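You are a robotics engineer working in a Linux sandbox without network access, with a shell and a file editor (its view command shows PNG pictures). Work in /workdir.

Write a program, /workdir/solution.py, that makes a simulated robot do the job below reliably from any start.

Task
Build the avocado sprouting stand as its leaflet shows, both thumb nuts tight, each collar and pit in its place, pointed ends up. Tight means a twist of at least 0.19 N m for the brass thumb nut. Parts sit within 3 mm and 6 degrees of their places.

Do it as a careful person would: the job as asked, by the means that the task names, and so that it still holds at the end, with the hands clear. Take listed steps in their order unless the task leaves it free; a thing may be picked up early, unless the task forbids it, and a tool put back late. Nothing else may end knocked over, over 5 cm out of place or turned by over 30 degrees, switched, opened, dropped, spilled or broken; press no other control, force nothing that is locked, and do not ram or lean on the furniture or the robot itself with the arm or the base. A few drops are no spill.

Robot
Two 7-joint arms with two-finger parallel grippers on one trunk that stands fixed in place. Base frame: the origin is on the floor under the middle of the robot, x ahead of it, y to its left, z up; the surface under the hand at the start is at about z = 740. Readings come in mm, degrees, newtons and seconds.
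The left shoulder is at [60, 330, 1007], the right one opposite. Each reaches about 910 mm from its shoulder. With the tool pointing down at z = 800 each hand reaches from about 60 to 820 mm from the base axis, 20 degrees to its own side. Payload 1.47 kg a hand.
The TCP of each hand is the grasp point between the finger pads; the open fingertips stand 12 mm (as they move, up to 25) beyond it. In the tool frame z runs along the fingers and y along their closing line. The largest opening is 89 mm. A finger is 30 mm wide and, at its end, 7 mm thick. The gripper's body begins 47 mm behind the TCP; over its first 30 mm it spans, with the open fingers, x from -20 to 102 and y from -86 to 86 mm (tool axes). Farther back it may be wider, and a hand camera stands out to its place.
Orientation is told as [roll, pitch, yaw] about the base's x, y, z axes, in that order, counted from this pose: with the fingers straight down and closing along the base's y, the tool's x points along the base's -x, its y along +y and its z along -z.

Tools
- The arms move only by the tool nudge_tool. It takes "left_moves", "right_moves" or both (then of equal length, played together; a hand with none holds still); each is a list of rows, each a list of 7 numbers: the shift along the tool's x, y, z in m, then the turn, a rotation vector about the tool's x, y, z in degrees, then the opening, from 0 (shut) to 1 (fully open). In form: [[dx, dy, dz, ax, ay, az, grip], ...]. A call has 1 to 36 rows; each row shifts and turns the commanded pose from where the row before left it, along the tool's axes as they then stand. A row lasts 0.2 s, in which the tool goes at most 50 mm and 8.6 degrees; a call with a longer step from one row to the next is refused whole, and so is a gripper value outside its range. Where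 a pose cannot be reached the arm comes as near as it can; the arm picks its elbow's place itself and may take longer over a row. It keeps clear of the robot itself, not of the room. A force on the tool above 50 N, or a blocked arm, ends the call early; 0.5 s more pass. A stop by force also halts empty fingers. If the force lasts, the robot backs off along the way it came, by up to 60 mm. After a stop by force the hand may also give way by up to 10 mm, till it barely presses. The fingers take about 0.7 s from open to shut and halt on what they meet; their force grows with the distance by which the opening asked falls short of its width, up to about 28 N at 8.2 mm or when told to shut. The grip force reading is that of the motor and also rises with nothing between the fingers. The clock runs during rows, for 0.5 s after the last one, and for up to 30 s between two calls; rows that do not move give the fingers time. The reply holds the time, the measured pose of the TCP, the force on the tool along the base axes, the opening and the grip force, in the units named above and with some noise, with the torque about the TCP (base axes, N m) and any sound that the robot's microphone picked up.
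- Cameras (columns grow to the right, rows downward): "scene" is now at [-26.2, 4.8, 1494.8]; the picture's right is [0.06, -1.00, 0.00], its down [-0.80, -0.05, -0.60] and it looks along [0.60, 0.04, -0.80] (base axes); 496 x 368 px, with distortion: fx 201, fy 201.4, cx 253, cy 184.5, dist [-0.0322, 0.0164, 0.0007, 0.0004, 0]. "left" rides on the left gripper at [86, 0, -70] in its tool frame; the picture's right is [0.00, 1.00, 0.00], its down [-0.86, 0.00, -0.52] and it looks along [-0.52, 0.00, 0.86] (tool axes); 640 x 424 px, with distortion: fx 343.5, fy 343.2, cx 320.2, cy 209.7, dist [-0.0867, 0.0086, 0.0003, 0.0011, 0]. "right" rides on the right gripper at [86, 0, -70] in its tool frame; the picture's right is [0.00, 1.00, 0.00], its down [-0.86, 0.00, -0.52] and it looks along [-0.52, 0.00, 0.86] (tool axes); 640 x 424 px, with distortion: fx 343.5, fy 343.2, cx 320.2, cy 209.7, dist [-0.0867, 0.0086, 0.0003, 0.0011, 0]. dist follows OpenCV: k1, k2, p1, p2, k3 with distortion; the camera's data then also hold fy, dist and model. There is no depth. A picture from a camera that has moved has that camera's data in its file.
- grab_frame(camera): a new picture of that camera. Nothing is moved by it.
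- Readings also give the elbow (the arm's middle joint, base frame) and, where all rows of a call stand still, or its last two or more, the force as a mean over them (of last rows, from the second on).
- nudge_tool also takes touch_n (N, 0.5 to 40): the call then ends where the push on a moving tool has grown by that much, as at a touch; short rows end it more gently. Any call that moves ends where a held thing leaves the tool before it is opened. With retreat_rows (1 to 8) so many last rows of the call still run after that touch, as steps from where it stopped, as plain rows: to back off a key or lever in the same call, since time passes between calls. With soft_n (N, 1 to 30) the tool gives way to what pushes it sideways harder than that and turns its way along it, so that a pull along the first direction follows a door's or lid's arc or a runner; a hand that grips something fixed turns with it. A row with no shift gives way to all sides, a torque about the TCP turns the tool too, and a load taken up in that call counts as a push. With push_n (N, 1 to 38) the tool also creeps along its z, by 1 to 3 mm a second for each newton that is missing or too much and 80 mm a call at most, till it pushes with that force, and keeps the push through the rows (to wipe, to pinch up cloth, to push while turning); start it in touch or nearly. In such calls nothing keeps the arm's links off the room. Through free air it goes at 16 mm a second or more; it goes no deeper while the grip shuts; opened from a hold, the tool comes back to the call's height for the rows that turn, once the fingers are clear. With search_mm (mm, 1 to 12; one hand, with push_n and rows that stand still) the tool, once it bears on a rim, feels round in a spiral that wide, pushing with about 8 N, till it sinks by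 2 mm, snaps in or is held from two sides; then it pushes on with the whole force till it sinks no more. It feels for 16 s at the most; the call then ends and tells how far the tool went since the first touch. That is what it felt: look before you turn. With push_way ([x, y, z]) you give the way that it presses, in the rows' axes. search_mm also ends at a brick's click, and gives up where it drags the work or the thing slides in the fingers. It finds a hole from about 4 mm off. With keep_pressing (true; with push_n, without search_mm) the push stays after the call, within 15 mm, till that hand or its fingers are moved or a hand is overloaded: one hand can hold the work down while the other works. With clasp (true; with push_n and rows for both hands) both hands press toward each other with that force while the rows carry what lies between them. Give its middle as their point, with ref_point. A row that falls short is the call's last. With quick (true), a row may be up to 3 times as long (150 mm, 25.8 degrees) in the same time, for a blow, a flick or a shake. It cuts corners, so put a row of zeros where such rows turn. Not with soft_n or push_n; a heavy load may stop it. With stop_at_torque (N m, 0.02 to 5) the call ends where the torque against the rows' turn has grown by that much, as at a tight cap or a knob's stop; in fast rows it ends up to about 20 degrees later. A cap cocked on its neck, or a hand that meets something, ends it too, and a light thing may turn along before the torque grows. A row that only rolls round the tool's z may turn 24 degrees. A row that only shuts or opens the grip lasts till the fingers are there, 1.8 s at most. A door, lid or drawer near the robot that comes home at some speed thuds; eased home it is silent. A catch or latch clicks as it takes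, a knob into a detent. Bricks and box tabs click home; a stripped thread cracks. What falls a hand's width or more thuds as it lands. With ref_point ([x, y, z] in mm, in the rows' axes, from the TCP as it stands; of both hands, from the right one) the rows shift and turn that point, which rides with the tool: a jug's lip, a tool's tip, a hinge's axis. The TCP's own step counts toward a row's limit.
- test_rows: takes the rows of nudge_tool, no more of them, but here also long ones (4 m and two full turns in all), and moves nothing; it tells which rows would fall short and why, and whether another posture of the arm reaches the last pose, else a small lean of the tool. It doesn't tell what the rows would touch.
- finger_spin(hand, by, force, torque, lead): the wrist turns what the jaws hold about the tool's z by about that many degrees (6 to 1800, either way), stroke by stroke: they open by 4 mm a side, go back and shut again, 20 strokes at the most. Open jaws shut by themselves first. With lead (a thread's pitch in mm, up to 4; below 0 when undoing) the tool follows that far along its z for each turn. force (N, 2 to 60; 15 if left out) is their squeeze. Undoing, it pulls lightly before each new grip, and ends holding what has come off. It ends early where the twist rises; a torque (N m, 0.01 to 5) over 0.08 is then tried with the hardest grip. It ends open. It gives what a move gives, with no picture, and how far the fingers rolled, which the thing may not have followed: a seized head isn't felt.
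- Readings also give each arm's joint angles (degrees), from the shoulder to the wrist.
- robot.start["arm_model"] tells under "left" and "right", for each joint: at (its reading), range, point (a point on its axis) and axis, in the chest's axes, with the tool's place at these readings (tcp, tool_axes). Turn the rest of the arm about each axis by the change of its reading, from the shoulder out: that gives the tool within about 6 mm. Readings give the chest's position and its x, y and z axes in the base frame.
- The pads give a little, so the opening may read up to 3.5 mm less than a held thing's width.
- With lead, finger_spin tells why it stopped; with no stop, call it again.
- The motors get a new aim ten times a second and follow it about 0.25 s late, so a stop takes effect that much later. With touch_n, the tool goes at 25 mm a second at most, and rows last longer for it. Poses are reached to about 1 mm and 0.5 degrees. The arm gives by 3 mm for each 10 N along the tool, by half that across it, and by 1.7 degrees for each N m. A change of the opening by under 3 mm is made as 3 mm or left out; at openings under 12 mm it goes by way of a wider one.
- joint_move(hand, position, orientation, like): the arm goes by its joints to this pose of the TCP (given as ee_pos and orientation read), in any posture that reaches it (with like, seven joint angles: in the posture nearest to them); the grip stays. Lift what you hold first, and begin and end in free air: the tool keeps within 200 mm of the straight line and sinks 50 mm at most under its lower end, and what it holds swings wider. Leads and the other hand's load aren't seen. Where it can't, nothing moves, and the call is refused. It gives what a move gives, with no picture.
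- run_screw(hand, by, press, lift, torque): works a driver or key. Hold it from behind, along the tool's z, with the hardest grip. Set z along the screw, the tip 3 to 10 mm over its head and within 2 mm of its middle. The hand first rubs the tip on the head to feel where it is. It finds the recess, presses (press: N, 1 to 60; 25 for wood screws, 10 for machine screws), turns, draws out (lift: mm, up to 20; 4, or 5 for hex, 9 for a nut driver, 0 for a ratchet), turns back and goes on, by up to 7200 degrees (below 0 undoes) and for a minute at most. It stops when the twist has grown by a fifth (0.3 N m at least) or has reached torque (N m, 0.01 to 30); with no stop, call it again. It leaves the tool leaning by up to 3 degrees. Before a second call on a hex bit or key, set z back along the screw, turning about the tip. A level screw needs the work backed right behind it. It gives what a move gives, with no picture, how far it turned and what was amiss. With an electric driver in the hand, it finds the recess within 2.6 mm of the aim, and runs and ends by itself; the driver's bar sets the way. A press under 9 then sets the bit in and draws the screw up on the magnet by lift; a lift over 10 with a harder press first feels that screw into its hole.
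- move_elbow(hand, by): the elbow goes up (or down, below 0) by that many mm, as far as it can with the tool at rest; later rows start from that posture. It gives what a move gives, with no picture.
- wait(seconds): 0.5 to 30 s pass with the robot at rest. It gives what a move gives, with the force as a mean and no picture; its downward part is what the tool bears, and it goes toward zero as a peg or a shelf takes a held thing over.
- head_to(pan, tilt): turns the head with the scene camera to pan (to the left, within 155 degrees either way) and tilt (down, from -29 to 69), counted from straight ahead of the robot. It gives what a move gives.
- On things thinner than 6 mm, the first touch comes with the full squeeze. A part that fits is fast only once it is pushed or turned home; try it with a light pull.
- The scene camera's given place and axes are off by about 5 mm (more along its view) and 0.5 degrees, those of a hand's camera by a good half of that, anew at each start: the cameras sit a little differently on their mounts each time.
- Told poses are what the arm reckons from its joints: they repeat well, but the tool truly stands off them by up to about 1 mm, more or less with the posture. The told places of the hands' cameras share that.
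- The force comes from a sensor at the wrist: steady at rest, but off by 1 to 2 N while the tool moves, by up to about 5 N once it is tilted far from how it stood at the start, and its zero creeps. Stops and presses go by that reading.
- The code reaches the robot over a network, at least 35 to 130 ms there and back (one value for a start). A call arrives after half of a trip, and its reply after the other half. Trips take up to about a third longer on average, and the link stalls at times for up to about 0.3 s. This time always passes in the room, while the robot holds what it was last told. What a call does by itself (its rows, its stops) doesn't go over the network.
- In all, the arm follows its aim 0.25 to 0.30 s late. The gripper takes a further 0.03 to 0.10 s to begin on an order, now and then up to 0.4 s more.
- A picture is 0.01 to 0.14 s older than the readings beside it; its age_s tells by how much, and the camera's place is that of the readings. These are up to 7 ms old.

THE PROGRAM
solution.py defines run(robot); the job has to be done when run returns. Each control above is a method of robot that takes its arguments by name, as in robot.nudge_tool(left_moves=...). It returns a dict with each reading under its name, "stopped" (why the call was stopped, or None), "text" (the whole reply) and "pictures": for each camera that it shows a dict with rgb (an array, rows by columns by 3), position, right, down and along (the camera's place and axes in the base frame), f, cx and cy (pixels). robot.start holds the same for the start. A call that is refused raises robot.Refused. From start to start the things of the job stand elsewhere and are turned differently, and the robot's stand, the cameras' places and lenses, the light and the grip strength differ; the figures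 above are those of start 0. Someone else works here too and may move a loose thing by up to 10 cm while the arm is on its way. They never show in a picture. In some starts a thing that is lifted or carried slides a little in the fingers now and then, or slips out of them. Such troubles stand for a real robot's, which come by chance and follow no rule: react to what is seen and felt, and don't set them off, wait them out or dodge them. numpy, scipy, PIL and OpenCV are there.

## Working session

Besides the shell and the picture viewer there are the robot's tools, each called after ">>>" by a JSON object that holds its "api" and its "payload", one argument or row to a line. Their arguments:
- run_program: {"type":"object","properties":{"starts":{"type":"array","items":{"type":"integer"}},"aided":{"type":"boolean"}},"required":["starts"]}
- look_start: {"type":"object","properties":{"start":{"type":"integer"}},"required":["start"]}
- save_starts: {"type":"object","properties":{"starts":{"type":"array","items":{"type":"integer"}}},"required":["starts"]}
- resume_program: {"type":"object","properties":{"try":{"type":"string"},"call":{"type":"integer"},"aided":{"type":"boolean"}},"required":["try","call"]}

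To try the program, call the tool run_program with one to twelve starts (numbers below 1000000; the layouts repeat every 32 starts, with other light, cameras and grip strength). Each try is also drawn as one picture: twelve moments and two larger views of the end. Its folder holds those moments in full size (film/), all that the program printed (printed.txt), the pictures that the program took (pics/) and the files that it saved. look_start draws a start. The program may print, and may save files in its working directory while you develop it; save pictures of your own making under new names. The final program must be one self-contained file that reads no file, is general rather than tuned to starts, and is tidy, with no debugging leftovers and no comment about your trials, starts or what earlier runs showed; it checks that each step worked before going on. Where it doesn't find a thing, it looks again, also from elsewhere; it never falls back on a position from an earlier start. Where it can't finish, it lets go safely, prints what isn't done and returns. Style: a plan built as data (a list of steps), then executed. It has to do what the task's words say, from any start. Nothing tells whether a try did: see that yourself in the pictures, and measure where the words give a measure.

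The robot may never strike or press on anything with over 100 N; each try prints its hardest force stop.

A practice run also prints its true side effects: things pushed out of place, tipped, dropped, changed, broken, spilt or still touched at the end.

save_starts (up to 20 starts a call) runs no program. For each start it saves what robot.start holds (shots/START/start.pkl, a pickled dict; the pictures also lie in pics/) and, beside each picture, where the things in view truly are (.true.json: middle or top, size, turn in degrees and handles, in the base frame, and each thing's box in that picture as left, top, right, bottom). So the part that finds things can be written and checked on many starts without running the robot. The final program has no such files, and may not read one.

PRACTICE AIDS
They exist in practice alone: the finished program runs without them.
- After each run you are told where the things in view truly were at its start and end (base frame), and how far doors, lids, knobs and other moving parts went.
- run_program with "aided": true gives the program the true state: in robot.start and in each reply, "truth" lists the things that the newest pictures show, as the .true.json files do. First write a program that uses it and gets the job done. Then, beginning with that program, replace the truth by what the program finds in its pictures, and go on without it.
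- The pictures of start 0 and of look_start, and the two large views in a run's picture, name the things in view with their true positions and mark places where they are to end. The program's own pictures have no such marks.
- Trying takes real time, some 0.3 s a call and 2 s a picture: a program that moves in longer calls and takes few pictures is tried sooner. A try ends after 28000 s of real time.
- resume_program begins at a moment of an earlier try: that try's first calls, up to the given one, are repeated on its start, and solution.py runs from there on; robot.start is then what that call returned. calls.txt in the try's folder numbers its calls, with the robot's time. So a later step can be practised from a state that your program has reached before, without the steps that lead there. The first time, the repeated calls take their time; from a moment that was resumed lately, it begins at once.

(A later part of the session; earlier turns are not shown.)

```bash
cd /workdir && cat src/70_planning.py
```

```text
# ---------------------------------------------------------------- planning

TIP_IN_VIEW = (-20, -10, 0, 10, 20, 30, 60)
DETOURS = ((0, 0, 0), (0, 120, 0), (0, -70, 0), (0, 0, 45), (45, 0, 0))
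THIN = STAKE, POST, PITS["sprouted"], PITS["leafy"]
HANDLES = {RAIL: (0, 20, 39), RACK: (0, 20, 40, 60, 80), BASE: (0, 20, 40, 60, 80), HOLDER: (0, 30), STAND: (120, 135)}


def grip_on(kind, pitch, along=0.0, lying=False):
    """The tool's pose in a part's frame when it holds the part with this pitch."""
    cos, sin = math.cos(math.radians(pitch)), abs(math.sin(math.radians(pitch)))
    aside = -np.clip(pitch / 4, -7, 7) if kind.height < 30 else 0.0
    if lying:
        along += math.copysign(max(0.0, 10 * sin + 15 * cos + 0.5 - kind.width / 2), pitch)
    turn = tool_turn(0, pitch)
    return frame((along, 0, kind.low + 10 * cos + (15 - abs(aside)) * sin) - turn @ (aside, 0, finger_reach(kind.width) - 10), turn)


def pinch_on(kind, pitch, aside, inset, skew=0.0):
    """Like grip_on, with the part's middle this far from the pads' centre line and from their end."""
    turn = rotation((skew, 0, 0)) @ tool_turn(0, pitch)
    return frame((0, 0, kind.middle) - turn @ (aside, 0, finger_reach(kind.width) - 1.5 - inset), turn)


def grip_across(kind, pitch, height, depth):
    """Like grip_on, for a part on its side: at this height on it, with the pads reaching so far past its axis at the most."""
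    turn = tool_turn(0, pitch)
    along = math.copysign(max(0.0, 10 * abs(turn[0, 2]) + 15 * abs(turn[2, 2]) - depth), pitch)
    return frame((along, 0, height) - turn @ (0, 0, finger_reach(kind.width) - 10), turn)


def either_way(sizes):
    return [value for size in sizes for value in sorted({size, -size}, reverse=True)]


def cheapest(options):
    return min(filter(None, options), key=lambda option: option.cost, default=None)


def tightness(distances):
    """What it costs to pass things at these distances."""
    return sum((12 - room) ** 2 / 10 + 20 / room - 20 / 12 if room >= 0.5 else math.inf for room in distances if room < 12)


class Grip:
    """A way to hold a part: the tool's pose in the part's frame, the turns about its axis to try and a cost of its own."""

    def __init__(self, tool, turns, cost=0.0, only_carries=False):
        self.tool, self.turns, self.cost = tool, turns, cost
        self.sets_upright = not only_carries and tool[2, 2] < -0.1 and abs(tool[2, 1]) < 0.1


@functools.lru_cache(maxsize=None)
def grips(kind, posture):
    if kind in HANDLES:
        return [Grip(flat(0, 0, higher, turn) @ grip_on(kind, pitch, along), (0,), (abs(along) - HANDLES[kind][0]) / 4 + 10 * higher)
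                for higher in (0, 2) for along in either_way(HANDLES[kind]) for turn in (0, 180)
                for pitch in either_way((0, 15, 30, 45) if kind is STAND else (0, 15))]
    turns = range(0, 360, 90 if kind.sides else 10 if posture == 1 else 15)
    pitches = (60, 50, 70, 40, 80) if posture else (0, 10, 20, 30, 40)
    if kind.layer == "pit":
        pitches = (*pitches, 100, 110, 120, 130, 140, 150) if posture else (40, 50, 60, 70) if kind is PITS["leafy"] else pitches
        behind_leaves = (40, 50) if kind is PITS["leafy"] else ()
        return [Grip(pinch_on(kind, pitch, -np.sign(pitch * (90 - abs(pitch))) * (15 - inset), inset, skew), turns,
                     cost + abs(skew) + 40 * (pitch in behind_leaves) + 5 * (pitch < 10))
                for inset, skews, cost in ((2.7, (0,), 0), (1.2, (0,), 20), (2.7, (15, 30), 10), (-0.3, (0,), 50))
                for skew in either_way(skews) if posture or not skew for pitch in either_way(pitches)]
    if posture and kind.height < 30:
        turning = [Grip(pinch_on(kind, pitch, aside, 3.0), turns, abs(aside)) for aside in either_way((0, 4, 8, 11))
                   for pitch in either_way((55, 60, 35, 30, 90) if posture == 1 else (150, 145, 125, 120))]
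        return turning + [Grip(kind.rest(2) @ grip.tool, turns) for grip in grips(kind, 0) if posture == 2]
    if kind is STAKE:
        raising = [Grip(frame((0, 0, -24 * lying)) @ grip_on(kind, pitch, lying=lying), turns,
                        60 * (lying > posture) + 50 * (pitch not in TIP_IN_VIEW))
                   for lying in (False, True)[posture > 0:] for pitch in either_way(range(30 * lying, 71, 10))]
    else:
        raising = [Grip(grip_on(kind, pitch, lying=posture > 0), turns) for pitch in either_way(pitches)]
    heights = kind.middle + {POST: 17, VASE: 32, STAKE: 42}.get(kind, 0) * np.array(either_way((0, 1, 2) if kind is STAKE else (0, 1)))
    depths = {kind.width / 2 - 0.5: 0, **{POST: {5.0: 15, -1.0: 25}, VASE: {5.0: 15}}.get(kind, {})}
    return raising + [Grip(grip_across(kind, pitch, height, depth), turns, cost + abs(height - kind.middle) / 4, only_carries=True)
                      for depth, cost in depths.items() if posture for height in heights for pitch in either_way((90, 70, 110, 50, 130))]


def rake_with(turn):
    """A way to lay the shut fingers on a part's top: with their lowest edge a little beyond its middle."""
    edge = -np.sign(turn[2].round(3)) * (15, 7, finger_reach(0) - 1.5)
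    return Grip(frame(11 * unit(turn[:, 2] * (1, 1, 0)) - 4 * UP - turn @ edge, turn), range(0, 360, 5), abs(edge[0]))


RAKES = [rake_with(tool_turn(0, *slant * np.array(way))) for slant in (45, 55, 65) for way in ((0, 1), (0, -1), (1, 0))]


class Stance:
    """One way for a hand to be at a part: the tool's pose, how wide the fingers are and which way they leave."""

    def __init__(self, cost, turn, tool, opening, way):
        self.cost, self.turn, self.tool, self.opening, self.way = cost, turn, tool, opening, way


class Move:
    """How one hand takes a part up and sets it down, in its place (final) or on the table. The other hand may fetch it for this one."""

    def __init__(self, part, goal, hand, grip, pick, place):
        self.part, self.goal, self.hand, self.grip, self.pick, self.place = part, goal, hand, grip, pick, place
        self.cost = grip.cost + pick.cost + place.cost
        self.final, self.fetch = grip not in RAKES, None


class Planner:
    EASY = 70.0
    HOPELESS = 170.0

    def __init__(self, scene, hands):
        self.scene, self.hands = scene, hands
        self.answers = {}

    def rise(self, part, pose):
        """How far a part has to go up from a pose to be free."""
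        cloud = moved(pose, part.kind.core)
        return next((z for z in range(10, 130, 4) if self.scene.clearance(cloud + z * UP, part) > 8), 130)

    def in_the_way(self, part, pose):
        """The loose parts that lie in or over a part's room at this pose. What only touches it where it is does not count."""
        cloud = moved(pose, part.kind.core) + np.arange(0, 90, 8)[:, None, None] * UP
        touching = self.scene.distances(cloud[0], part) if pose is part.pose else {}
        return [thing for thing, distance in self.scene.distances(cloud[1:].reshape(-1, 3), part).items()
                if distance < min(touching.get(thing, 0.0), 0.0) - 1 and thing.movable and thing.pose[2, 3] > pose[2, 3] - thing.kind.width
                and not (part.kind is RAIL and thing.kind in COLLARS.values())]

    def crowding(self, part, pose, tool, opening, way):
        """What it costs to bring the gripper this way to this pose and to close it there."""
        sweep = np.array([0, 12, 30, 60])[:, None, None] * way
        points = moved(tool, gripper_cloud(round(opening))) + sweep
        room = [3 * (points[0, :, 2].min() - TABLE - 1)]
        for thing, distance in self.scene.distances(points.reshape(-1, 3), part, 16.0).items() if room[0] > 0.5 else ():
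            if distance > 2 and thing.kind in THIN:
                cloud = (moved(thing.pose, thing.kind.cloud) - sweep).reshape(-1, 3)
                distance = min(distance, *(solid.distance(cloud, tool) for solid in GRIPPER_SOLIDS))
            room.append(distance - 2 * (thing.goal is None))
        if part.kind is PITS["leafy"]:
            room.append(part.kind.solids[-1].distance(points.reshape(-1, 3), pose))
        if part.kind.height > 60:
            room.append(part.kind.solids[-1 - (part.kind is PITS["leafy"])].distance(
                points[:, -len(GRIPPER_BODY):].reshape(-1, 3), pose) + 4)
        if min(room) < 0.5 or self.scene.clearance(moved(tool, gripper_cloud(round(min(opening, part.kind.width)))), part) < -0.6:
            return math.inf
        return tightness(room)

    def reachable(self, hand, pose, grip, rise):
        """The turns in which a hand can hold a part at this pose and lift it, each as (effort, turn, tool), the easiest first."""
        options = []
        for turn in grip.turns:
            tool = pose @ flat(0, 0, 0, turn) @ grip.tool
            slant = angle_between(tool[:3, 2], -UP)
            if slant < (82 if tool[2, 3] > TABLE + 150 else 72):
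                spare, twist = hand.spare_reach(shifted(tool, rise * UP)), abs(hand.twist(tool))
                if spare > 4 and twist < (150 if slant < 25 else 110):
                    options.append(((slant / 12) ** 2 + (twist / 60) ** 2 + 60 / spare, turn, tool))
        return sorted(options, key=lambda option: option[0])

    def stance(self, hand, part, pose, grip, rise, limit):
        """The best stance of a hand at a part in this pose that costs less than limit, or None."""
        question = hand, part, pose.tobytes(), grip, tuple(thing.pose.tobytes() for thing in self.scene.things if thing is not part)
        tried, best = self.answers.get(question, (0.0, None))
        if not best and limit > tried:
            bound = limit
            for effort, turn, tool in self.reachable(hand, pose, grip, rise):
                effort += tightness([self.scene.headroom(hand.forearm(tool), part)]) if effort < bound - 0.5 else 0.0
                for room, narrowness in ((22, 0), (12, 3)):
                    opening = min(part.kind.width + room, FULL_OPENING)
                    for way in (UP, -tool[:3, 2])[:1 + (tool[2, 2] > -0.99)]:
                        if effort + narrowness < bound - 0.5:
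                            cost = effort + narrowness + self.crowding(part, pose, tool, opening, way)
                            if cost < bound:
                                best, bound = Stance(cost, turn, tool, opening, way), cost
            self.answers[question] = limit, best
        return best if best and best.cost < limit else None

    def transfer(self, part, goal, upright_tool=False, limit=HOPELESS):
        """The best way to take a part from where it is to a goal with one hand, or None."""
        if self.in_the_way(part, part.pose) or self.in_the_way(part, goal):
            return None
        rises = self.rise(part, part.pose), self.rise(part, goal)
        best = None
        for grip in grips(part.kind, posture_of(part.pose)):
            usable = tilt(goal) > 45 or grip.sets_upright and (grip.tool[2, 2] < -0.999 or not upright_tool)
            for hand in self.hands if usable else ():
                pick = self.stance(hand, part, part.pose, grip, rises[0], limit - grip.cost)
                place = pick and self.stance(hand, part, goal, grip, rises[1], limit - grip.cost - pick.cost)
                if place:
                    best = Move(part, goal, hand, grip, pick, place)
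                    limit = best.cost
        return best

    def handover(self, rail, goal):
        """The best way for one hand to fetch the overturned rail and for the other to bring it to a goal, or None."""

        def ways(pose):
            rise = self.rise(rail, pose)
            for hand, grip in itertools.product(self.hands, grips(RAIL, 0)):
                stance = grip.tool[2, 2] < -0.999 and self.stance(hand, rail, pose, grip, rise, self.HOPELESS)
                if stance:
                    yield Move(rail, goal, hand, grip, stance, stance)

        pairs = [(fetch, move) for fetch, move in itertools.product(ways(rail.pose), ways(goal)) if fetch.hand is not move.hand
                 and fetch.grip.tool[0, 0] * move.grip.tool[0, 0] > 0 and abs(fetch.grip.tool[0, 3] - move.grip.tool[0, 3]) > 55]
        if not pairs or self.in_the_way(rail, rail.pose) or self.in_the_way(rail, goal):
            return None
        fetch, move = min(pairs, key=lambda pair: pair[0].cost + pair[1].cost)
        move.fetch, move.cost = fetch, (fetch.cost + move.cost) / 2
        return move

    def hardship(self, part, limit=HOPELESS):
        """What it costs at the least to take a part up; the limit if that is not less."""
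        rise = self.rise(part, part.pose)
        for grip in () if self.in_the_way(part, part.pose) else grips(part.kind, posture_of(part.pose)):
            for hand in self.hands:
                stance = self.stance(hand, part, part.pose, grip, rise, limit - grip.cost)
                limit = grip.cost + stance.cost if stance else limit
        return limit

    def can_be_taken(self, part, limit=HOPELESS):
        return self.hardship(part, limit) < limit

    def misplacement(self, board, step=0.0):
        """What it costs if a board stands near the table's edge after a step, or so that it has to be slid back in the end."""
        astray = self.scene.astray(board, step)
        return 30 * (astray > 0) + astray + max(0.0, 150 - self.scene.inland(board.pose[None, :3, 3] + step)) / 5

    def shove(self, thing, measure, worth):
        """The slide of a board or a part that brings a measure of hardship lowest, if that is under worth; or None."""
        start, load = thing.pose, [thing, *self.scene.riders(thing)]
        cloud = moved(start, np.vstack([solid.cloud(5) for solid in thing.kind.solids]))
        present = self.scene.distances(cloud, thing)
        best = None
        for length, way in itertools.product((SHOVE / 2, SHOVE, 1.7 * SHOVE, 2.5 * SHOVE), range(0, 360, 30)):
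            step = length * compass(way)
            goal = shifted(start, step)
            swept = self.scene.distances(np.vstack([cloud + step * share for share in (0.25, 0.5, 0.75, 1)]), thing)
            rest = length / 4 + self.misplacement(thing, step)
            if (rest < worth and self.scene.inland(goal[None, :3, 3]) > 50
                    and all(room > min(present.get(other, 4), 4) - 0.5 for other, room in swept.items() if other not in load)):
                with self.scene.carried(thing, goal):
                    rest += measure(worth)
                move = rest < worth and (self.rake if thing.movable else self.slide)(thing, goal)
                if move:
                    best, worth, move.final, move.cost = move, rest, False, move.cost + rest
        return best

    def slide(self, board, goal):
        """The best way to grip a board and slide it to a goal, or None."""
        best, limit = None, self.HOPELESS
        held = Thing(STAND, board.pose) if self.scene.kind_of(board) is STAND else board
        for grip in grips(held.kind, 0):
            for hand in self.hands:
                pick = self.stance(hand, held, board.pose, grip, 0, limit - grip.cost)
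                with self.scene.carried(board, goal):
                    place = pick and self.stance(hand, held, goal, grip, 0, limit - grip.cost - pick.cost)
                if place:
                    best = Move(board, goal, hand, grip, pick, place)
                    limit = best.cost
        return best

    def touching(self, hand, part, pose, tool, way):
        """What it costs to bring the shut fingers this way onto a part."""
        return tightness([self.scene.headroom(hand.forearm(tool), part)]) + self.crowding(part, pose, tool, 0, way)

    def rake(self, part, goal):
        """The best way to lay the shut fingers on a part, clear of any root and shoot, and to draw it back to a goal; or None."""
        step, best, limit = (goal - part.pose)[:3, 3], None, self.HOPELESS
        middle = moved(part.pose, (0, 0, part.kind.middle))
        top = frame(middle + (part.kind.width if posture_of(part.pose) == 1 else part.kind.height) / 2 * UP)
        for grip, hand in itertools.product(RAKES, self.hands) if top[2, 3] < TABLE + 55 else ():
            for effort, turn, tool in self.reachable(hand, top, grip, RAKE_ROOM):
                effort += grip.cost + tightness(solid.distance(moved(tool, gripper_cloud(0)), part.pose) for solid in part.kind.solids[3:])
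                for way in (UP, -tool[:3, 2]) if angle_between(step, -tool[:3, 2] * (1, 1, 0)) < 50 else ():
                    cost = effort
                    for share in (0, 1, 0.35, 0.7):
                        if cost < limit:
                            there = [shifted(pose, share * step) for pose in (part.pose, tool)]
                            cost = max(cost, effort + self.touching(hand, part, *there, UP if share else way))
                    if cost < limit:
                        stance = Stance((cost - grip.cost) / 2, turn, tool, 0.0, way)
                        best, limit = Move(part, goal, hand, grip, stance, stance), cost
        return best

    def pressing(self, part, pose):
        """The best way to press on a built-in part with the shut fingers, or None."""
        moves = []
        for hand, roll in itertools.product(self.hands, either_way((0, 20, 30, 40))):
            slant = tool_turn(0, 0, roll)
            grip = Grip(frame(part.kind.height * UP - slant @ (0, -6 * np.sign(roll), finger_reach(0)), slant), range(0, 360, 15))
            for effort, turn, tool in self.reachable(hand, pose, grip, 40):
                effort += self.touching(hand, part, pose, tool, UP)
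                stance = Stance(effort / 2, turn, tool, 0.0, UP)
                moves.append(effort < self.HOPELESS and Move(part, pose, hand, grip, stance, stance))
        return cheapest(moves)

    @staticmethod
    def rests(part, posture, x, y):
        """The poses in which a part may be set down at a spot. A small one that is turned over is let go of just above it."""
        lift = TURNING_ROOM * (posture != posture_of(part.pose) and part.kind.height < 30)
        yaws = range(0, 360, 45) if posture == 1 else (heading(part.pose[:, 0]),)
        return [flat(x, y, TABLE + lift, yaw) @ part.kind.rest(posture) for yaw in yaws]

    def free_spots(self, part, posture, shun):
        """Poses on the open table, far from those to shun, where a part can be set down; the roomiest first."""
        spots = []
        for x in range(360, 721, 40):
            for y in range(-400, 401, 40):
                bare = (np.linalg.norm(self.scene.clutter - (x, y), axis=1) > 90).all()
                far = all(gap(frame((x, y, 0)), other) > 150 for other in shun)
                for pose in self.rests(part, posture, x, y) if bare and far else ():
                    cloud = moved(pose, part.kind.cloud)
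                    room = min([self.scene.inland(cloud[::5]) - 30, 70, *self.scene.distances(cloud, part, 70.0).values()])
                    if room > 15:
                        spots.append((pose, room - math.hypot(x - 500, y) / 12))
        return [pose for pose, _ in sorted(spots, key=second, reverse=True)]

    def aside(self, part, onward, shun=(), limit=math.inf):
        """A move to a free spot on the table, with the cost of going on from there; None if that is not under the limit.

        A fallen part is turned toward upright on the way. Where that is hard, it may be carried as it lies.
        """
        present = posture_of(part.pose)
        best = self.relay(part, max(present - 1, int(not part.kind.stands)), onward, shun, limit)
        if present and part.kind.stands and (not best or best.cost > self.EASY):
            return self.relay(part, present, onward, shun, best.cost - 35 if best else limit) or best
        return best

    def relay(self, part, posture, onward, shun, limit):
        start, found, least = part.pose, [], self.hardship(part) + 20
        for spot in self.free_spots(part, posture, shun)[:120] if least < min(limit, self.HOPELESS) else ():
            part.pose = spot
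            rest = onward()
            part.pose = start
            move = rest is not None and self.transfer(part, spot, limit=min(limit - rest - 20, self.HOPELESS))
            if move:
                move.final, move.cost = False, move.cost + rest + 20
            if move or rest is not None and least + rest > limit - 20:
                found.append(move)
            if len(found) > 5 or move and move.cost < self.EASY:
                break
        return cheapest(found)

    def drawing_out(self, part):
        """A move that draws a part to where it can be gripped or, first, one that takes the rack or the stake out of its way; or None."""
        racks = self.scene.loose(RACK)
        riders = [thing for rack in racks for thing in self.scene.riders(rack) if thing is not part]
        with self.scene.cleared(racks + riders):
            free = self.shove(part, lambda limit: self.hardship(part, limit), self.HOPELESS)

        def measure(limit):
            move = self.rake(part, free.goal)
            with self.scene.carried(part, free.goal):
                return (move.cost + self.hardship(part)) / 2 if move else limit

        return free and (cheapest(self.shove(rack, measure, measure(2 * self.HOPELESS) - 30) for rack in racks)
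                         or self.rake(part, free.goal)
                         or cheapest(self.aside(stake, lambda: 0.0, [part.pose]) for stake in riders if stake.kind is STAKE))

    def unblocked(self, parts, own_move, places=(), depth=2):
        """The best move that one of these parts has or, if it has no good one, the move of a thing that is in its way."""
        best = cheapest(map(own_move, parts))
        for part in parts if depth and (not best or best.cost > 2 * self.EASY) else ():
            for other in self.scene.neighbours((part.pose, *places), part)[:4]:
                with self.scene.cleared([other]):
                    freed = own_move(part)
                if freed and (not best or freed.cost + 40 < best.cost):
                    shun = part.pose, freed.goal, self.scene.base.pose
                    best = cheapest([best, self.unblocked([other], lambda thing: self.aside(thing, lambda: freed.cost, shun),
                                                          depth=0 if best else depth - 1)])
            present = self.hardship(part)
            for board in self.scene.boards(part) if present > self.EASY and (not best or best.part is part or not best.part.kind.stands) else ():
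                best = self.shove(board, lambda limit: self.hardship(part, limit), present - 30) or best
        return best

    def next_move(self, parts, goal, upright_tool):
        """The move that best brings one of these parts nearer to the goal, straight or by way of the table."""

        def onward(part):
            posture = posture_of(part.pose)
            if posture and part.kind.height < 30:
                turns = (self.transfer(part, pose) for pose in self.rests(part, posture - 1, *part.pose[:2, 3]))
                return next((move.cost + 30 * posture for move in turns if move and move.cost < self.EASY), None)
            move = self.transfer(part, goal, upright_tool)
            return move and move.cost

        def own_move(part):
            move = self.transfer(part, goal, upright_tool)
            if move and move.cost < self.EASY or self.in_the_way(part, goal):
                return move
            return self.aside(part, lambda: onward(part), limit=move.cost if move else math.inf) or move

        self.answers.clear()
        if parts[0].overturned:
            return self.unblocked(parts, lambda rail: self.handover(rail, goal), (goal,))
        return (cheapest(self.transfer(part, goal, upright_tool, self.EASY) for part in parts) or self.unblocked(parts, own_move, (goal,))
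                or cheapest(map(self.drawing_out, parts)))

    def room_making(self, places):
        """A move for a part that the growing stand would hem in, or None."""
        base = self.scene.base
        self.answers.clear()

        def remoteness(_):
            tools = [base.pose @ place.goal @ frame((0, 0, 30), TOOL_DOWN) for place in places if place.kind is NUT]
            return 4 * max(0.0, 40 - min(max(hand.spare_reach(tool) for hand in self.hands) for tool in tools))

        nearer = remoteness(0) > 120 and self.shove(base, remoteness, remoteness(0))
        if nearer:
            return nearer
        for part in [thing for thing in self.scene.things if thing.movable]:
            first = next(index for index, place in enumerate(places) if place.kind is part.kind)

            def onward():
                with self.scene.filled(places[:first]):
                    move = self.transfer(part, base.pose @ places[first].goal, part.kind is NUT)
                return move and move.cost

            cloud = moved(part.pose, part.kind.cloud)
            if BASE.solids[0].distance(cloud, base.pose) < 90:
                with self.scene.filled(places[:first]):
                    free = self.can_be_taken(part, self.EASY / 2) and STAND_ROOM.distance(cloud, base.pose) > 0
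                move = not free and self.unblocked([part], lambda thing: self.aside(thing, onward))
                if move:
                    return move
        return None

    def route(self, hand, goal):
        """Poses that take a hand, with what it holds, to a goal over all that is in the way.

        A detour tells how far the way is drawn toward the robot at first, midway and at last.
        """
        cloud = np.vstack([gripper_cloud(width) for width in {round(hand.opening), round(hand.opening if hand.part else hand.asked)}])
        if hand.part:
            cloud = np.vstack([cloud, moved(hand.hold, hand.part.kind.cloud)])

        def clearance(pose):
            return min(self.scene.clearance(moved(pose, cloud), hand.part), self.scene.headroom(hand.forearm(pose), hand.part) + 8)

        start, spare = hand.aim, 90 if hand.strained else 15
        leaving, arriving = (min(16.0, clearance(pose) - 1) for pose in (start, goal))
        lowest = max(start[2, 3], goal[2, 3])
        best = -math.inf, None
        for height, (first, midway, last) in itertools.product(np.arange(lowest, max(1240, lowest + 1), 25), DETOURS):
            up, down = hand.climb(start, height, spare, first), hand.climb(goal, height, spare, last)[::-1]
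            middle = shifted(hand.line(up[-1], down[0], count=2)[0], (-midway, 0, 0))
            across = [up[-1], hand.within_reach(hand.clear_of_shoulder(middle), spare), down[0]]
            slack = 0.0
            for corners, need, worst in ((up, leaving, -11.0), (across, 16.0, -math.inf), (down, arriving, -math.inf)):
                for pose in hand.through(corners, 15.0):
                    if slack > best[0]:
                        slack = min(slack, max(clearance(pose) - need, worst))
            if slack > best[0]:
                best = slack, up + across + down
            if slack == 0:
                break
        if best[0] < -12:
            raise Trouble("there is no free way for the hand")
        return hand.through(best[1])
```

```bash
cd /workdir && cat src/60_scene.py src/75_looking.py
```

```text
# ---------------------------------------------------------------- what stands where


class Thing:
    """Something on the table; a part has a goal in the base's frame once it is built in.

    The rail's pose is upright even if it is overturned, which only its stake hole tells.
    """

    def __init__(self, kind, pose, doubtful=False):
        self.kind, self.pose = kind, pose
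        self.goal = None
        self.doubtful, self.lost, self.overturned = doubtful, False, False
        self.bounded = None

    @property
    def movable(self):
        return self.goal is None and self.kind in STOCK and not self.lost

    def bounds(self):
        """The lowest and highest corner of a box around each of its solids."""
        if self.bounded is not self.pose:
            corners = [moved(self.pose, solid.corners) for solid in self.kind.solids]
            self.boxes, self.bounded = [(points.min(0), points.max(0)) for points in corners], self.pose
        return self.boxes


class Scene:
    def __init__(self, places=()):
        self.places = places
        self.things = []
        self.shadows = []
        self.base = None
        self.table = None
        self.clutter = np.zeros((0, 2))
        self.slid = {kind: np.zeros(3) for kind in (BASE, RACK, HOLDER)}

    def add(self, kind, pose, doubtful=False):
        self.things.append(Thing(kind, pose, doubtful))
        return self.things[-1]

    def loose(self, kind):
        return [thing for thing in self.things if thing.kind is kind and thing.goal is None]

    def riders(self, board):
        """The things that are built into the base or stand in the rack or the posts' holder."""
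        if board is self.base:
            return [thing for thing in self.things if thing.goal is not None]
        return [thing for thing in self.things if thing is not board and board.kind in (RACK, HOLDER)
                and board.kind.solids[0].distance(thing.pose[None, :3, 3], board.pose) < -2]

    def forget(self, part):
        """Drop a thing from the scene. With one that stands in the rack, the rack and all in it go: it may have been shifted.

        A part leaves a shadow, which the hands keep clear of till the part is found again or that spot has been looked at.
        """
        loads = [[rack, *self.riders(rack)] for rack in self.loose(RACK)]
        for thing in next((load for load in loads if part in load), [part]):
            self.things.remove(thing)
            thing.lost = True
            if thing.kind in STOCK:
                self.shadows.append(thing)

    def carry(self, thing, pose):
        """Give a thing a new pose; all that rides on it goes along."""
        change = pose @ inverse(thing.pose)
        for rider in self.riders(thing):
            rider.pose = change @ rider.pose
        thing.pose = pose

    @contextlib.contextmanager
    def carried(self, board, pose):
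        """The scene as it would be with a board at another pose."""
        poses = {thing: thing.pose for thing in self.things}
        self.carry(board, pose)
        try:
            yield
        finally:
            for thing, before in poses.items():
                thing.pose = before

    def boards(self, part):
        """The boards near a part that can be slid away from it."""
        near = self.distances(moved(part.pose, [(0, 0, part.kind.middle)]), part, 110.0)
        return [thing for thing, distance in near.items() if thing.kind in self.slid and -2 < distance < 110]

    def astray(self, board, step=0.0):
        """By how much a board that is no part of the stand has been slid too far to be left there, after a further step."""
        return max(0.0, float(np.linalg.norm(self.slid[board.kind] + step)) - SHOVE - 1) if board.kind in (RACK, HOLDER) else 0.0

    @contextlib.contextmanager
    def cleared(self, gone):
        """The scene as it would be without these things."""
        things, self.things = self.things, [thing for thing in self.things if thing not in gone]
        try:
            yield
        finally:
            self.things = things

    @contextlib.contextmanager
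    def filled(self, places):
        """The scene as it will be once these places are filled."""
        with self.cleared(()):
            for place in places:
                for part in self.loose(place.kind)[:1]:
                    self.things.remove(part)
                self.add(place.kind, self.base.pose @ place.goal).goal = place.goal
            yield

    def distances(self, points, without=None, within=25.0):
        """How far the points keep from each thing that is near them."""
        x, y, z = np.ascontiguousarray(points.T)
        least, most = points.min(0) - within, points.max(0) + within
        result = {}
        for thing in self.things + self.shadows:
            for solid, (low, high) in zip(thing.kind.solids, thing.bounds()) if thing is not without else ():
                if (high > least).all() and (low < most).all():
                    near = ((z < high[2] + within) & (x > low[0] - within) & (x < high[0] + within)
                            & (y > low[1] - within) & (y < high[1] + within))
                    if near.any():
                        result[thing] = min(result.get(thing, within), solid.distance(points[near], thing.pose))
        return result

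    def clearance(self, points, without=None):
        return min([points[:, 2].min() - TABLE, 25.0, *self.distances(points, without).values()])

    def headroom(self, forearm, without=None):
        """How far a forearm at this pose keeps from all things."""
        corners = moved(forearm, FOREARM.corners)
        least, most = corners.min(0) - 25, corners.max(0) + 25
        return min([25.0] + [FOREARM.distance(moved(thing.pose, thing.kind.cloud), forearm) for thing in self.things + self.shadows
                             if thing is not without and any((high > least).all() and (low < most).all() for low, high in thing.bounds())])

    def inland(self, points):
        """How far the points keep from the table's edge."""
        return min(cv2.pointPolygonTest(self.table, tuple(map(float, point[:2])), True) for point in points)

    def neighbours(self, poses, without):
        """The loose parts near any of these poses, the nearest first."""
        near = self.distances(np.array([pose[:3, 3] + 30 * UP for pose in poses]), without, 130.0)
        return sorted((thing for thing, distance in near.items() if thing.movable and distance < 130), key=near.get)

    def views(self, pictures, subject, reach=150):
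        """The pictures, for finding a thing near where it is known to be."""
        own = (BASE, RAIL) if subject is self.base else ()
        screens = [thing for thing in self.things if thing is not subject and gap(thing.pose, subject.pose) < 400
                   and not (thing.kind in own and thing.goal is not None)]
        return Views(pictures, *[(middle - reach, middle + reach) for middle in subject.pose[:2, 3]], screens)

    def built(self, kind):
        return [thing for thing in self.things if thing.kind is kind and thing.goal is not None]

    def kind_of(self, thing):
        """A thing's kind; the base with its rail on is seen and gripped as the stand."""
        return STAND if thing is self.base and self.built(RAIL) else thing.kind

    def occupant(self, place):
        return next((thing for thing in self.things if thing.goal is place.goal), None)

    def search(self, views, kind, *supposed):
        """The likeliest pose of a part that may have fallen anywhere, also onto the stand or into it, as (pose, merit)."""
        if kind is STAKE and self.built(RAIL):
            pose, merit = views.leaning_stake(self.base.pose)
            if merit > kind.seen + 0.2:
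                return pose, merit
        seats = [self.base.pose @ place.goal for place in self.places if place.kind.layer == kind.layer and not self.occupant(place)]
        for thing in self.things:
            misleading = thing.movable or thing.kind.layer == kind.layer or kind is STAKE
            if misleading and not any(thing.pose is pose for pose in supposed):
                views.hide(thing.kind.shape(thing.pose))
        self.keep_on_table(views)
        poses = [*supposed, *seats, *views.resting_poses(kind, TABLE)]
        views.keep_within(moved(self.base.pose, BASE.solids[0].corners[:4])[:, :2], -5)
        for level in (BASE_HEIGHT, RAIL_TOP)[:1 + len(self.built(RAIL))]:
            poses += views.resting_poses(kind, TABLE + level)
        near = [pose for pose in poses if any(gap(pose, other) < 40 for other in supposed)]
        pose, merit = views.likeliest(kind, near)
        if merit > kind.seen + 0.4:
            return pose, merit
        return max((pose, merit), views.likeliest(kind, [far for far in poses if not any(far is other for other in near)]), key=second)

    def missing(self, kind):
        return STOCK.get(kind, 1) - sum(thing.kind is kind for thing in self.things)

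    def incomplete(self):
        return any(self.missing(kind) > 0 for kind in STOCK)

    def chart(self, pictures):
        """The pictures, for finding things on the table's top in front of the leaflet."""
        views = Views(pictures)
        if self.base is None:
            self.table = views.table_top()
        self.keep_on_table(views)
        for pose in () if self.loose(LEAFLET) else views.find_leaflet():
            for leaflet in (pose, *views.leaflets_beside(pose)):
                self.add(LEAFLET, leaflet)
            self.keep_on_table(views)
        return views

    def keep_on_table(self, views):
        views.keep_within(self.table, -15)
        for leaflet in self.loose(LEAFLET):
            views.hide(LEAFLET.shape(leaflet.pose))
            views.keep_off(leaflet.pose, (-215, 215), (15, 400))

    def take_stock(self, pictures, mirages=None):
        """Find all that is not known yet. Gives the new parts.

        A later search is told what has proved false. It also looks for parts that have fallen over,
        and supposes the rack to hold what it does not show clearly.
        """
        views, known = self.chart(pictures), len(self.things)
        for thing in self.things:
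            if thing.kind is not REST:
                views.hide(thing.kind.shape(thing.pose))

        def note(kind, search):
            for pose in search(self.missing(kind)) if self.missing(kind) > 0 else ():
                if not any(other.kind is kind and gap(pose, other.pose) < 15 for other in mirages or ()):
                    self.add(kind, pose)
                    if kind is not RACK:
                        views.hide(kind.shape(pose))

        def in_rack(kind, seat):
            seats = [frame((*moved(rack.pose, RACK_SEATS[seat])[:2], TABLE + RACK_SEATS[seat][2])) for rack in self.loose(RACK)]
            fits = [Views(pictures).fit(kind, pose, (10, 10, 0.01, 0.01, 0.01, 10)) for pose in seats]
            return best_of(fits, 0.3) or (seats if mirages is not None else [])

        note(RAIL, lambda count: views.find_rail())
        note(POST, lambda count: views.find(POST, TABLE + HOLDER_FLOOR, count))
        posts = [post.pose for post in self.loose(POST)]
        if len(posts) == 2 and gap(*posts) < 65:
            note(HOLDER, lambda count: [flat(*(posts[0] + posts[1])[:2, 3] / 2, TABLE, heading(posts[1][:3, 3] - posts[0][:3, 3]))])
        note(RACK, lambda count: views.find_rack())
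        for name in ("bare", "sprouted"):
            note(PITS[name], lambda count: in_rack(PITS[name], name))
        note(STAKE, lambda count: in_rack(STAKE, "stake"))
        for rack in self.loose(RACK):
            views.hide(RACK.shape(rack.pose))
        note(PITS["leafy"], lambda count: best_of(views.lying_poses(PITS["leafy"]), 0.2))
        for kind in COLLARS.values():
            note(kind, lambda count: views.find(kind))
        note(NUT, lambda count: views.find(NUT, count=count))
        note(REST, lambda count: views.find(REST, yaws=BOARD_YAWS))
        note(VASE, lambda count: views.find(VASE, count=count))
        for kind in () if mirages is None else STOCK:
            note(kind, lambda count: best_of([self.search(self.chart(pictures), kind)], 0.6))
        for rest in self.loose(REST):
            views.hide(REST.shape(rest.pose))
        self.clutter = views.clutter()
        found = [thing for thing in self.things[known:] if thing.movable]
        for part in found:
            part.doubtful = mirages is not None
        return found
# ---------------------------------------------------------------- getting about and looking

SIDE_VIEWS = (-110, 110)


class Lookout:
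    """Moves the hands over the table and keeps the scene up to date with their cameras."""

    def __init__(self, robot, places):
        self.link = Link(robot)
        self.hands = [Hand(self.link, "left", 1), Hand(self.link, "right", -1)]
        self.scene = Scene(places)
        self.planner = Planner(self.scene, self.hands)
        self.stand_just_found = False
        self.shifts = itertools.cycle(((-40, 60), (40, -50), (0, 0), (-90, -40), (20, 110)))

    def lose(self, part, why):
        if part is self.scene.base:
            part.doubtful = True
        else:
            self.scene.forget(part)
        return Trouble(why)

    def check_grip(self, hand, stopped=None):
        if hand.part and (hand.opening < hand.asked + 2.5 or "left the tool" in (stopped or "")):
            part, hand.part, hand.way_out = hand.part, None, UP
            part.pose = hand.pose @ hand.hold
            raise self.lose(part, "the part slipped out of the fingers")

    def loosen_up(self, hand):
        """Give an arm a roomy posture again. A wrist that is bent to its end gets free by turning the tool upright."""
        for _ in range(3):
            hand.play(self.planner.route(hand, hand.rest))
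            if hand.pose[2, 3] > hand.rest[2, 3] - 20:
                break
            hand.move(frame(hand.aim[:3, 3] + 30 * UP, tool_turn(tool_angles(hand.aim[:3, :3])[0], 0)))
        hand.reset()

    def travel(self, hand, goal):
        if hand.cramped() and not hand.part:
            self.loosen_up(hand)
        stopped = hand.play(self.planner.route(hand, goal))
        self.check_grip(hand, stopped)
        miss = as_six(inverse(goal) @ hand.pose)
        if stopped or np.linalg.norm(miss[:3]) > 6 or np.linalg.norm(miss[3:]) > 3:
            hand.strained = True
            raise Trouble(f"the {hand.name} hand did not get to its pose ({stopped or 'out of reach'})")

    def park(self, hand):
        if gap(hand.aim, hand.parking) > 20:
            self.travel(hand, hand.parking)

    def go(self, hand, goal):
        """Take a hand to a pose by a free way, with the other hand out of it."""
        self.park(self.hands[hand is self.hands[0]])
        self.travel(hand, goal)

    def look_from(self, hand, tool):
        """A picture from this pose, or from as near as the arm and the things around allow."""
        hand.asked = FULL_OPENING
        tool = hand.within_reach(tool, 20)
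        while min(self.scene.clearance(moved(tool, gripper_cloud(round(FULL_OPENING)))), self.scene.headroom(hand.forearm(tool))) < 18:
            tool = hand.within_reach(shifted(tool, 10 * UP), 20)
        self.go(hand, tool)
        return hand.picture()

    def look_around(self, hand, point, twists, pitch=0.0):
        """Pictures from several sides, with the fingers over a point."""
        ahead = heading(point - hand.shoulder) + 180
        twists = sorted(twists, reverse=hand.twist(hand.aim) > 0)
        return [self.look_from(hand, frame(point, tool_turn(ahead + twist, pitch))) for twist in twists]

    def nearer_hand(self, point):
        """The hand that is nearer to a point; one that is out of its parking place counts as a little nearer."""
        return min(self.hands, key=lambda hand: np.linalg.norm(point - hand.shoulder) - 40 * (gap(hand.aim, hand.parking) > 20))

    def look_over(self, part):
        """Pictures of a part from above and from several sides."""
        cloud = moved(part.pose, part.kind.cloud)
        point = np.r_[cloud[:, :2].mean(0), cloud[:, 2].max() + 60]
        return self.look_around(self.nearer_hand(point), point, (-100, 0, 100))

    def look_aslant(self, pit):
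        """Pictures of a seated pit from its sides, which show how it leans. The fingers stay above any leaves."""
        point = moved(pit.pose, (0, 0, PIT_BELLY)) + (135 if pit.kind is PITS["leafy"] else 50) * UP
        return self.look_around(self.nearer_hand(point), point, SIDE_VIEWS, -20)

    def overview(self, shift=(0, 0)):
        """Pictures straight down on the whole table."""
        turn = tool_turn(180, 31)
        return [self.look_from(hand, frame((x + shift[0], (y + shift[1]) * hand.side, 1150) - turn @ CAMERA_SEAT, turn))
                for hand in self.hands for x, y in ((450, 330), (740, 330), (690, 50), (450, 50))]

    def find_base(self):
        """Look over the table, from other places each time, till the stand's base shows. Gives its pose and the pictures."""
        for shift in ((0, 0), *itertools.islice(self.shifts, 3)):
            pictures = self.overview(shift)
            for pose in self.scene.chart(pictures).find_base():
                return flat(*pose[:2, 3], TABLE, heading(pose[:, 0])), pictures
        raise Trouble("the stand's base is not in sight")

    def survey(self):
        """Find the stand's base, calibrate the cameras on it and find the parts."""
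        for hand in self.hands:
            hand.set_opening(FULL_OPENING)
            hand.reset()
        base, pictures = self.find_base()
        around = [picture for hand in self.hands[::-1]
                  for picture in self.look_around(hand, np.r_[base[:2, 3], 985], (-135, -45, 45, 135))]
        base, agreement = calibrate(around + pictures[2:4] + pictures[6:8], [hand.mount for hand in self.hands], base)
        if agreement < 0.5:
            raise Trouble("the cameras' views of the base do not agree")
        for hand in self.hands:
            hand.aim = hand.pose
        for picture in pictures:
            picture.recalibrated()
        self.scene.base = self.scene.add(BASE, Views(pictures + around).facing(BASE, base))
        self.scene.take_stock(pictures + around)

    def look_for(self, kind):
        """Look over the table again if any part is missing, then closely where it was lost, and go on till one of this kind is found."""
        mirages = []
        for part in list(self.scene.things):
            if part.doubtful and not part.lost and not self.examine(part):
                self.scene.forget(part)
        for _ in range(4):
            for part in self.scene.take_stock(self.overview(next(self.shifts)), mirages) if self.scene.incomplete() else ():
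                if not self.examine(part):
                    self.scene.things.remove(part)
                    mirages.append(part)
            while self.scene.shadows:
                shadow = self.scene.shadows.pop()
                if self.scene.missing(shadow.kind) and not self.examine(self.scene.add(shadow.kind, shadow.pose, doubtful=True)):
                    self.scene.things.pop()
            if self.scene.loose(kind):
                return
        raise Trouble("the part is nowhere in sight")

    def examine(self, part):
        """Find out from close by how a part lies that may have fallen or rolled. Gives whether it is there."""
        for _ in range(2):
            before, pictures = part.pose, self.look_over(part)
            pose, merit = self.scene.search(self.scene.views(pictures, part), part.kind, before)
            if merit < part.kind.seen:
                return False
            part.pose = pose
            if gap(pose, before) < 50:
                break
        if part.kind is RAIL:
            views = self.scene.views(pictures, part)
            part.pose = views.facing(RAIL, part.pose, QUARTERS)
            part.overturned = views.stake_hole(RAIL, part.pose) != QUARTERS[0]
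        part.doubtful = False
        return True

    def look_at(self, hand, part):
        """Measure a loose part from where the hand is. Gives how far it is from where it was thought to be, or None if unseen."""
        kind, picture = self.scene.kind_of(part), hand.picture()
        leeway = 0.02 if kind is not RAIL and tilt(part.pose) < 2 else 1.5 if kind is RAIL or kind.layer == "pit" else 0.4
        pose, merit = self.scene.views([picture], part).study(kind, part.pose, (6, 6, leeway, leeway, leeway, 4))
        if merit < kind.glimpsed:
            return None
        shift = float(np.linalg.norm(moved(pose, (0, 0, kind.middle)) - moved(part.pose, (0, 0, kind.middle))))
        if shift > 5 or not picture.flat:
            self.scene.carry(part, pose)
        return shift

    def measure_stand(self, pictures):
        """Take a new measure of the stand. Gives whether the pictures show it near where it was."""
        base = self.scene.base
        pose, agreement = self.scene.views(pictures, base).measure(self.scene.kind_of(base), base.pose, (2, 2, 0.01, 0.01, 0.01, 0.8))
        if agreement > 0.5 and (gap(pose, base.pose) > 5 or not pictures[0].flat):
            self.scene.carry(base, pose)
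        return agreement > 0.5 or agreement > 0.3 and gap(pose, base.pose) < 1.5

    def check_stand(self, picture):
        if not self.measure_stand([picture]) and not self.stand_just_found:
            self.scene.base.doubtful = True
            raise Trouble("the stand is not where it was")

    def find_stand(self):
        """Look for the stand after it has been shifted."""
        base = self.scene.base
        if not self.measure_stand(self.look_over(base)):
            pose, _ = self.find_base()
            self.scene.carry(base, max((pose, pose @ flat(0, 0, 0, 180)), key=lambda trial: trial[:3, 0] @ base.pose[:3, 0]))
            if not self.measure_stand(self.look_over(base)):
                raise Trouble("the stand is not in sight")
        base.doubtful, self.stand_just_found = False, True

    def measure_collar(self, pit_place, pictures):
        """The seat that a pit's collar offers, as the pictures show it."""
        collar = min((thing for thing in self.scene.things if thing.kind in COLLARS.values()),
                     key=lambda thing: gap(thing.pose, self.scene.base.pose @ pit_place))
        upright = flat(*collar.pose[:2, 3], TABLE + COLLAR_Z)
        pose, agreement = self.scene.views(pictures, collar).measure(collar.kind, upright, (1.5, 1.5, 0.02, 0.02, 0.02, 1))
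        if agreement > 0.4:
            depth = unit(pictures[0].pose[:3, 2] * (1, 1, 0)) * pictures[0].flat
            collar.pose = shifted(pose, depth * (depth @ (upright - pose)[:3, 3]))
        return frame((*collar.pose[:2, 3], TABLE + PIT_Z), self.scene.base.pose[:3, :3])

    def sits_right(self, part, pictures, lean):
        """Whether the pictures show a built-in part in its place. Its pose is noted if they show it at all."""
        self.measure_stand(pictures)
        views, middle = self.scene.views(pictures, part), (0, 0, part.kind.middle)
        goal = self.measure_collar(part.goal, pictures) if part.kind.layer == "pit" else self.scene.base.pose @ part.goal
        supposed = frame(goal[:3, 3], swing(part.pose[:3, 2], UP) @ part.pose[:3, :3])
        if part.kind.layer == "pit":
            pose, merit = views.study(part.kind, supposed, (1, 1, 1, 8, 8, 8))
        else:
            pose, merit = views.as_supposed(part.kind, supposed)
        if merit < part.kind.seen or part.kind is RAIL and views.stake_hole(RAIL, pose) != QUARTERS[0]:
            return False
        part.pose = pose
        return np.linalg.norm(moved(pose, middle) - moved(goal, middle)) < 3 and tilt(pose) < lean

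    def confirm(self, part, lean, hand=None):
        """Make sure that a part sits in its place, at first from where a hand is; if it doesn't, it counts as loose again."""
        pit = part.kind.layer == "pit"
        if hand and not pit and self.sits_right(part, [hand.picture()], lean):
            return
        if self.sits_right(part, self.look_aslant(part) if pit else self.look_over(part), lean):
            return
        part.goal, part.doubtful = None, not pit or gap(part.pose, self.scene.base.pose @ part.goal) > 3 or tilt(part.pose) < lean
        raise Trouble("the part does not sit right")
```

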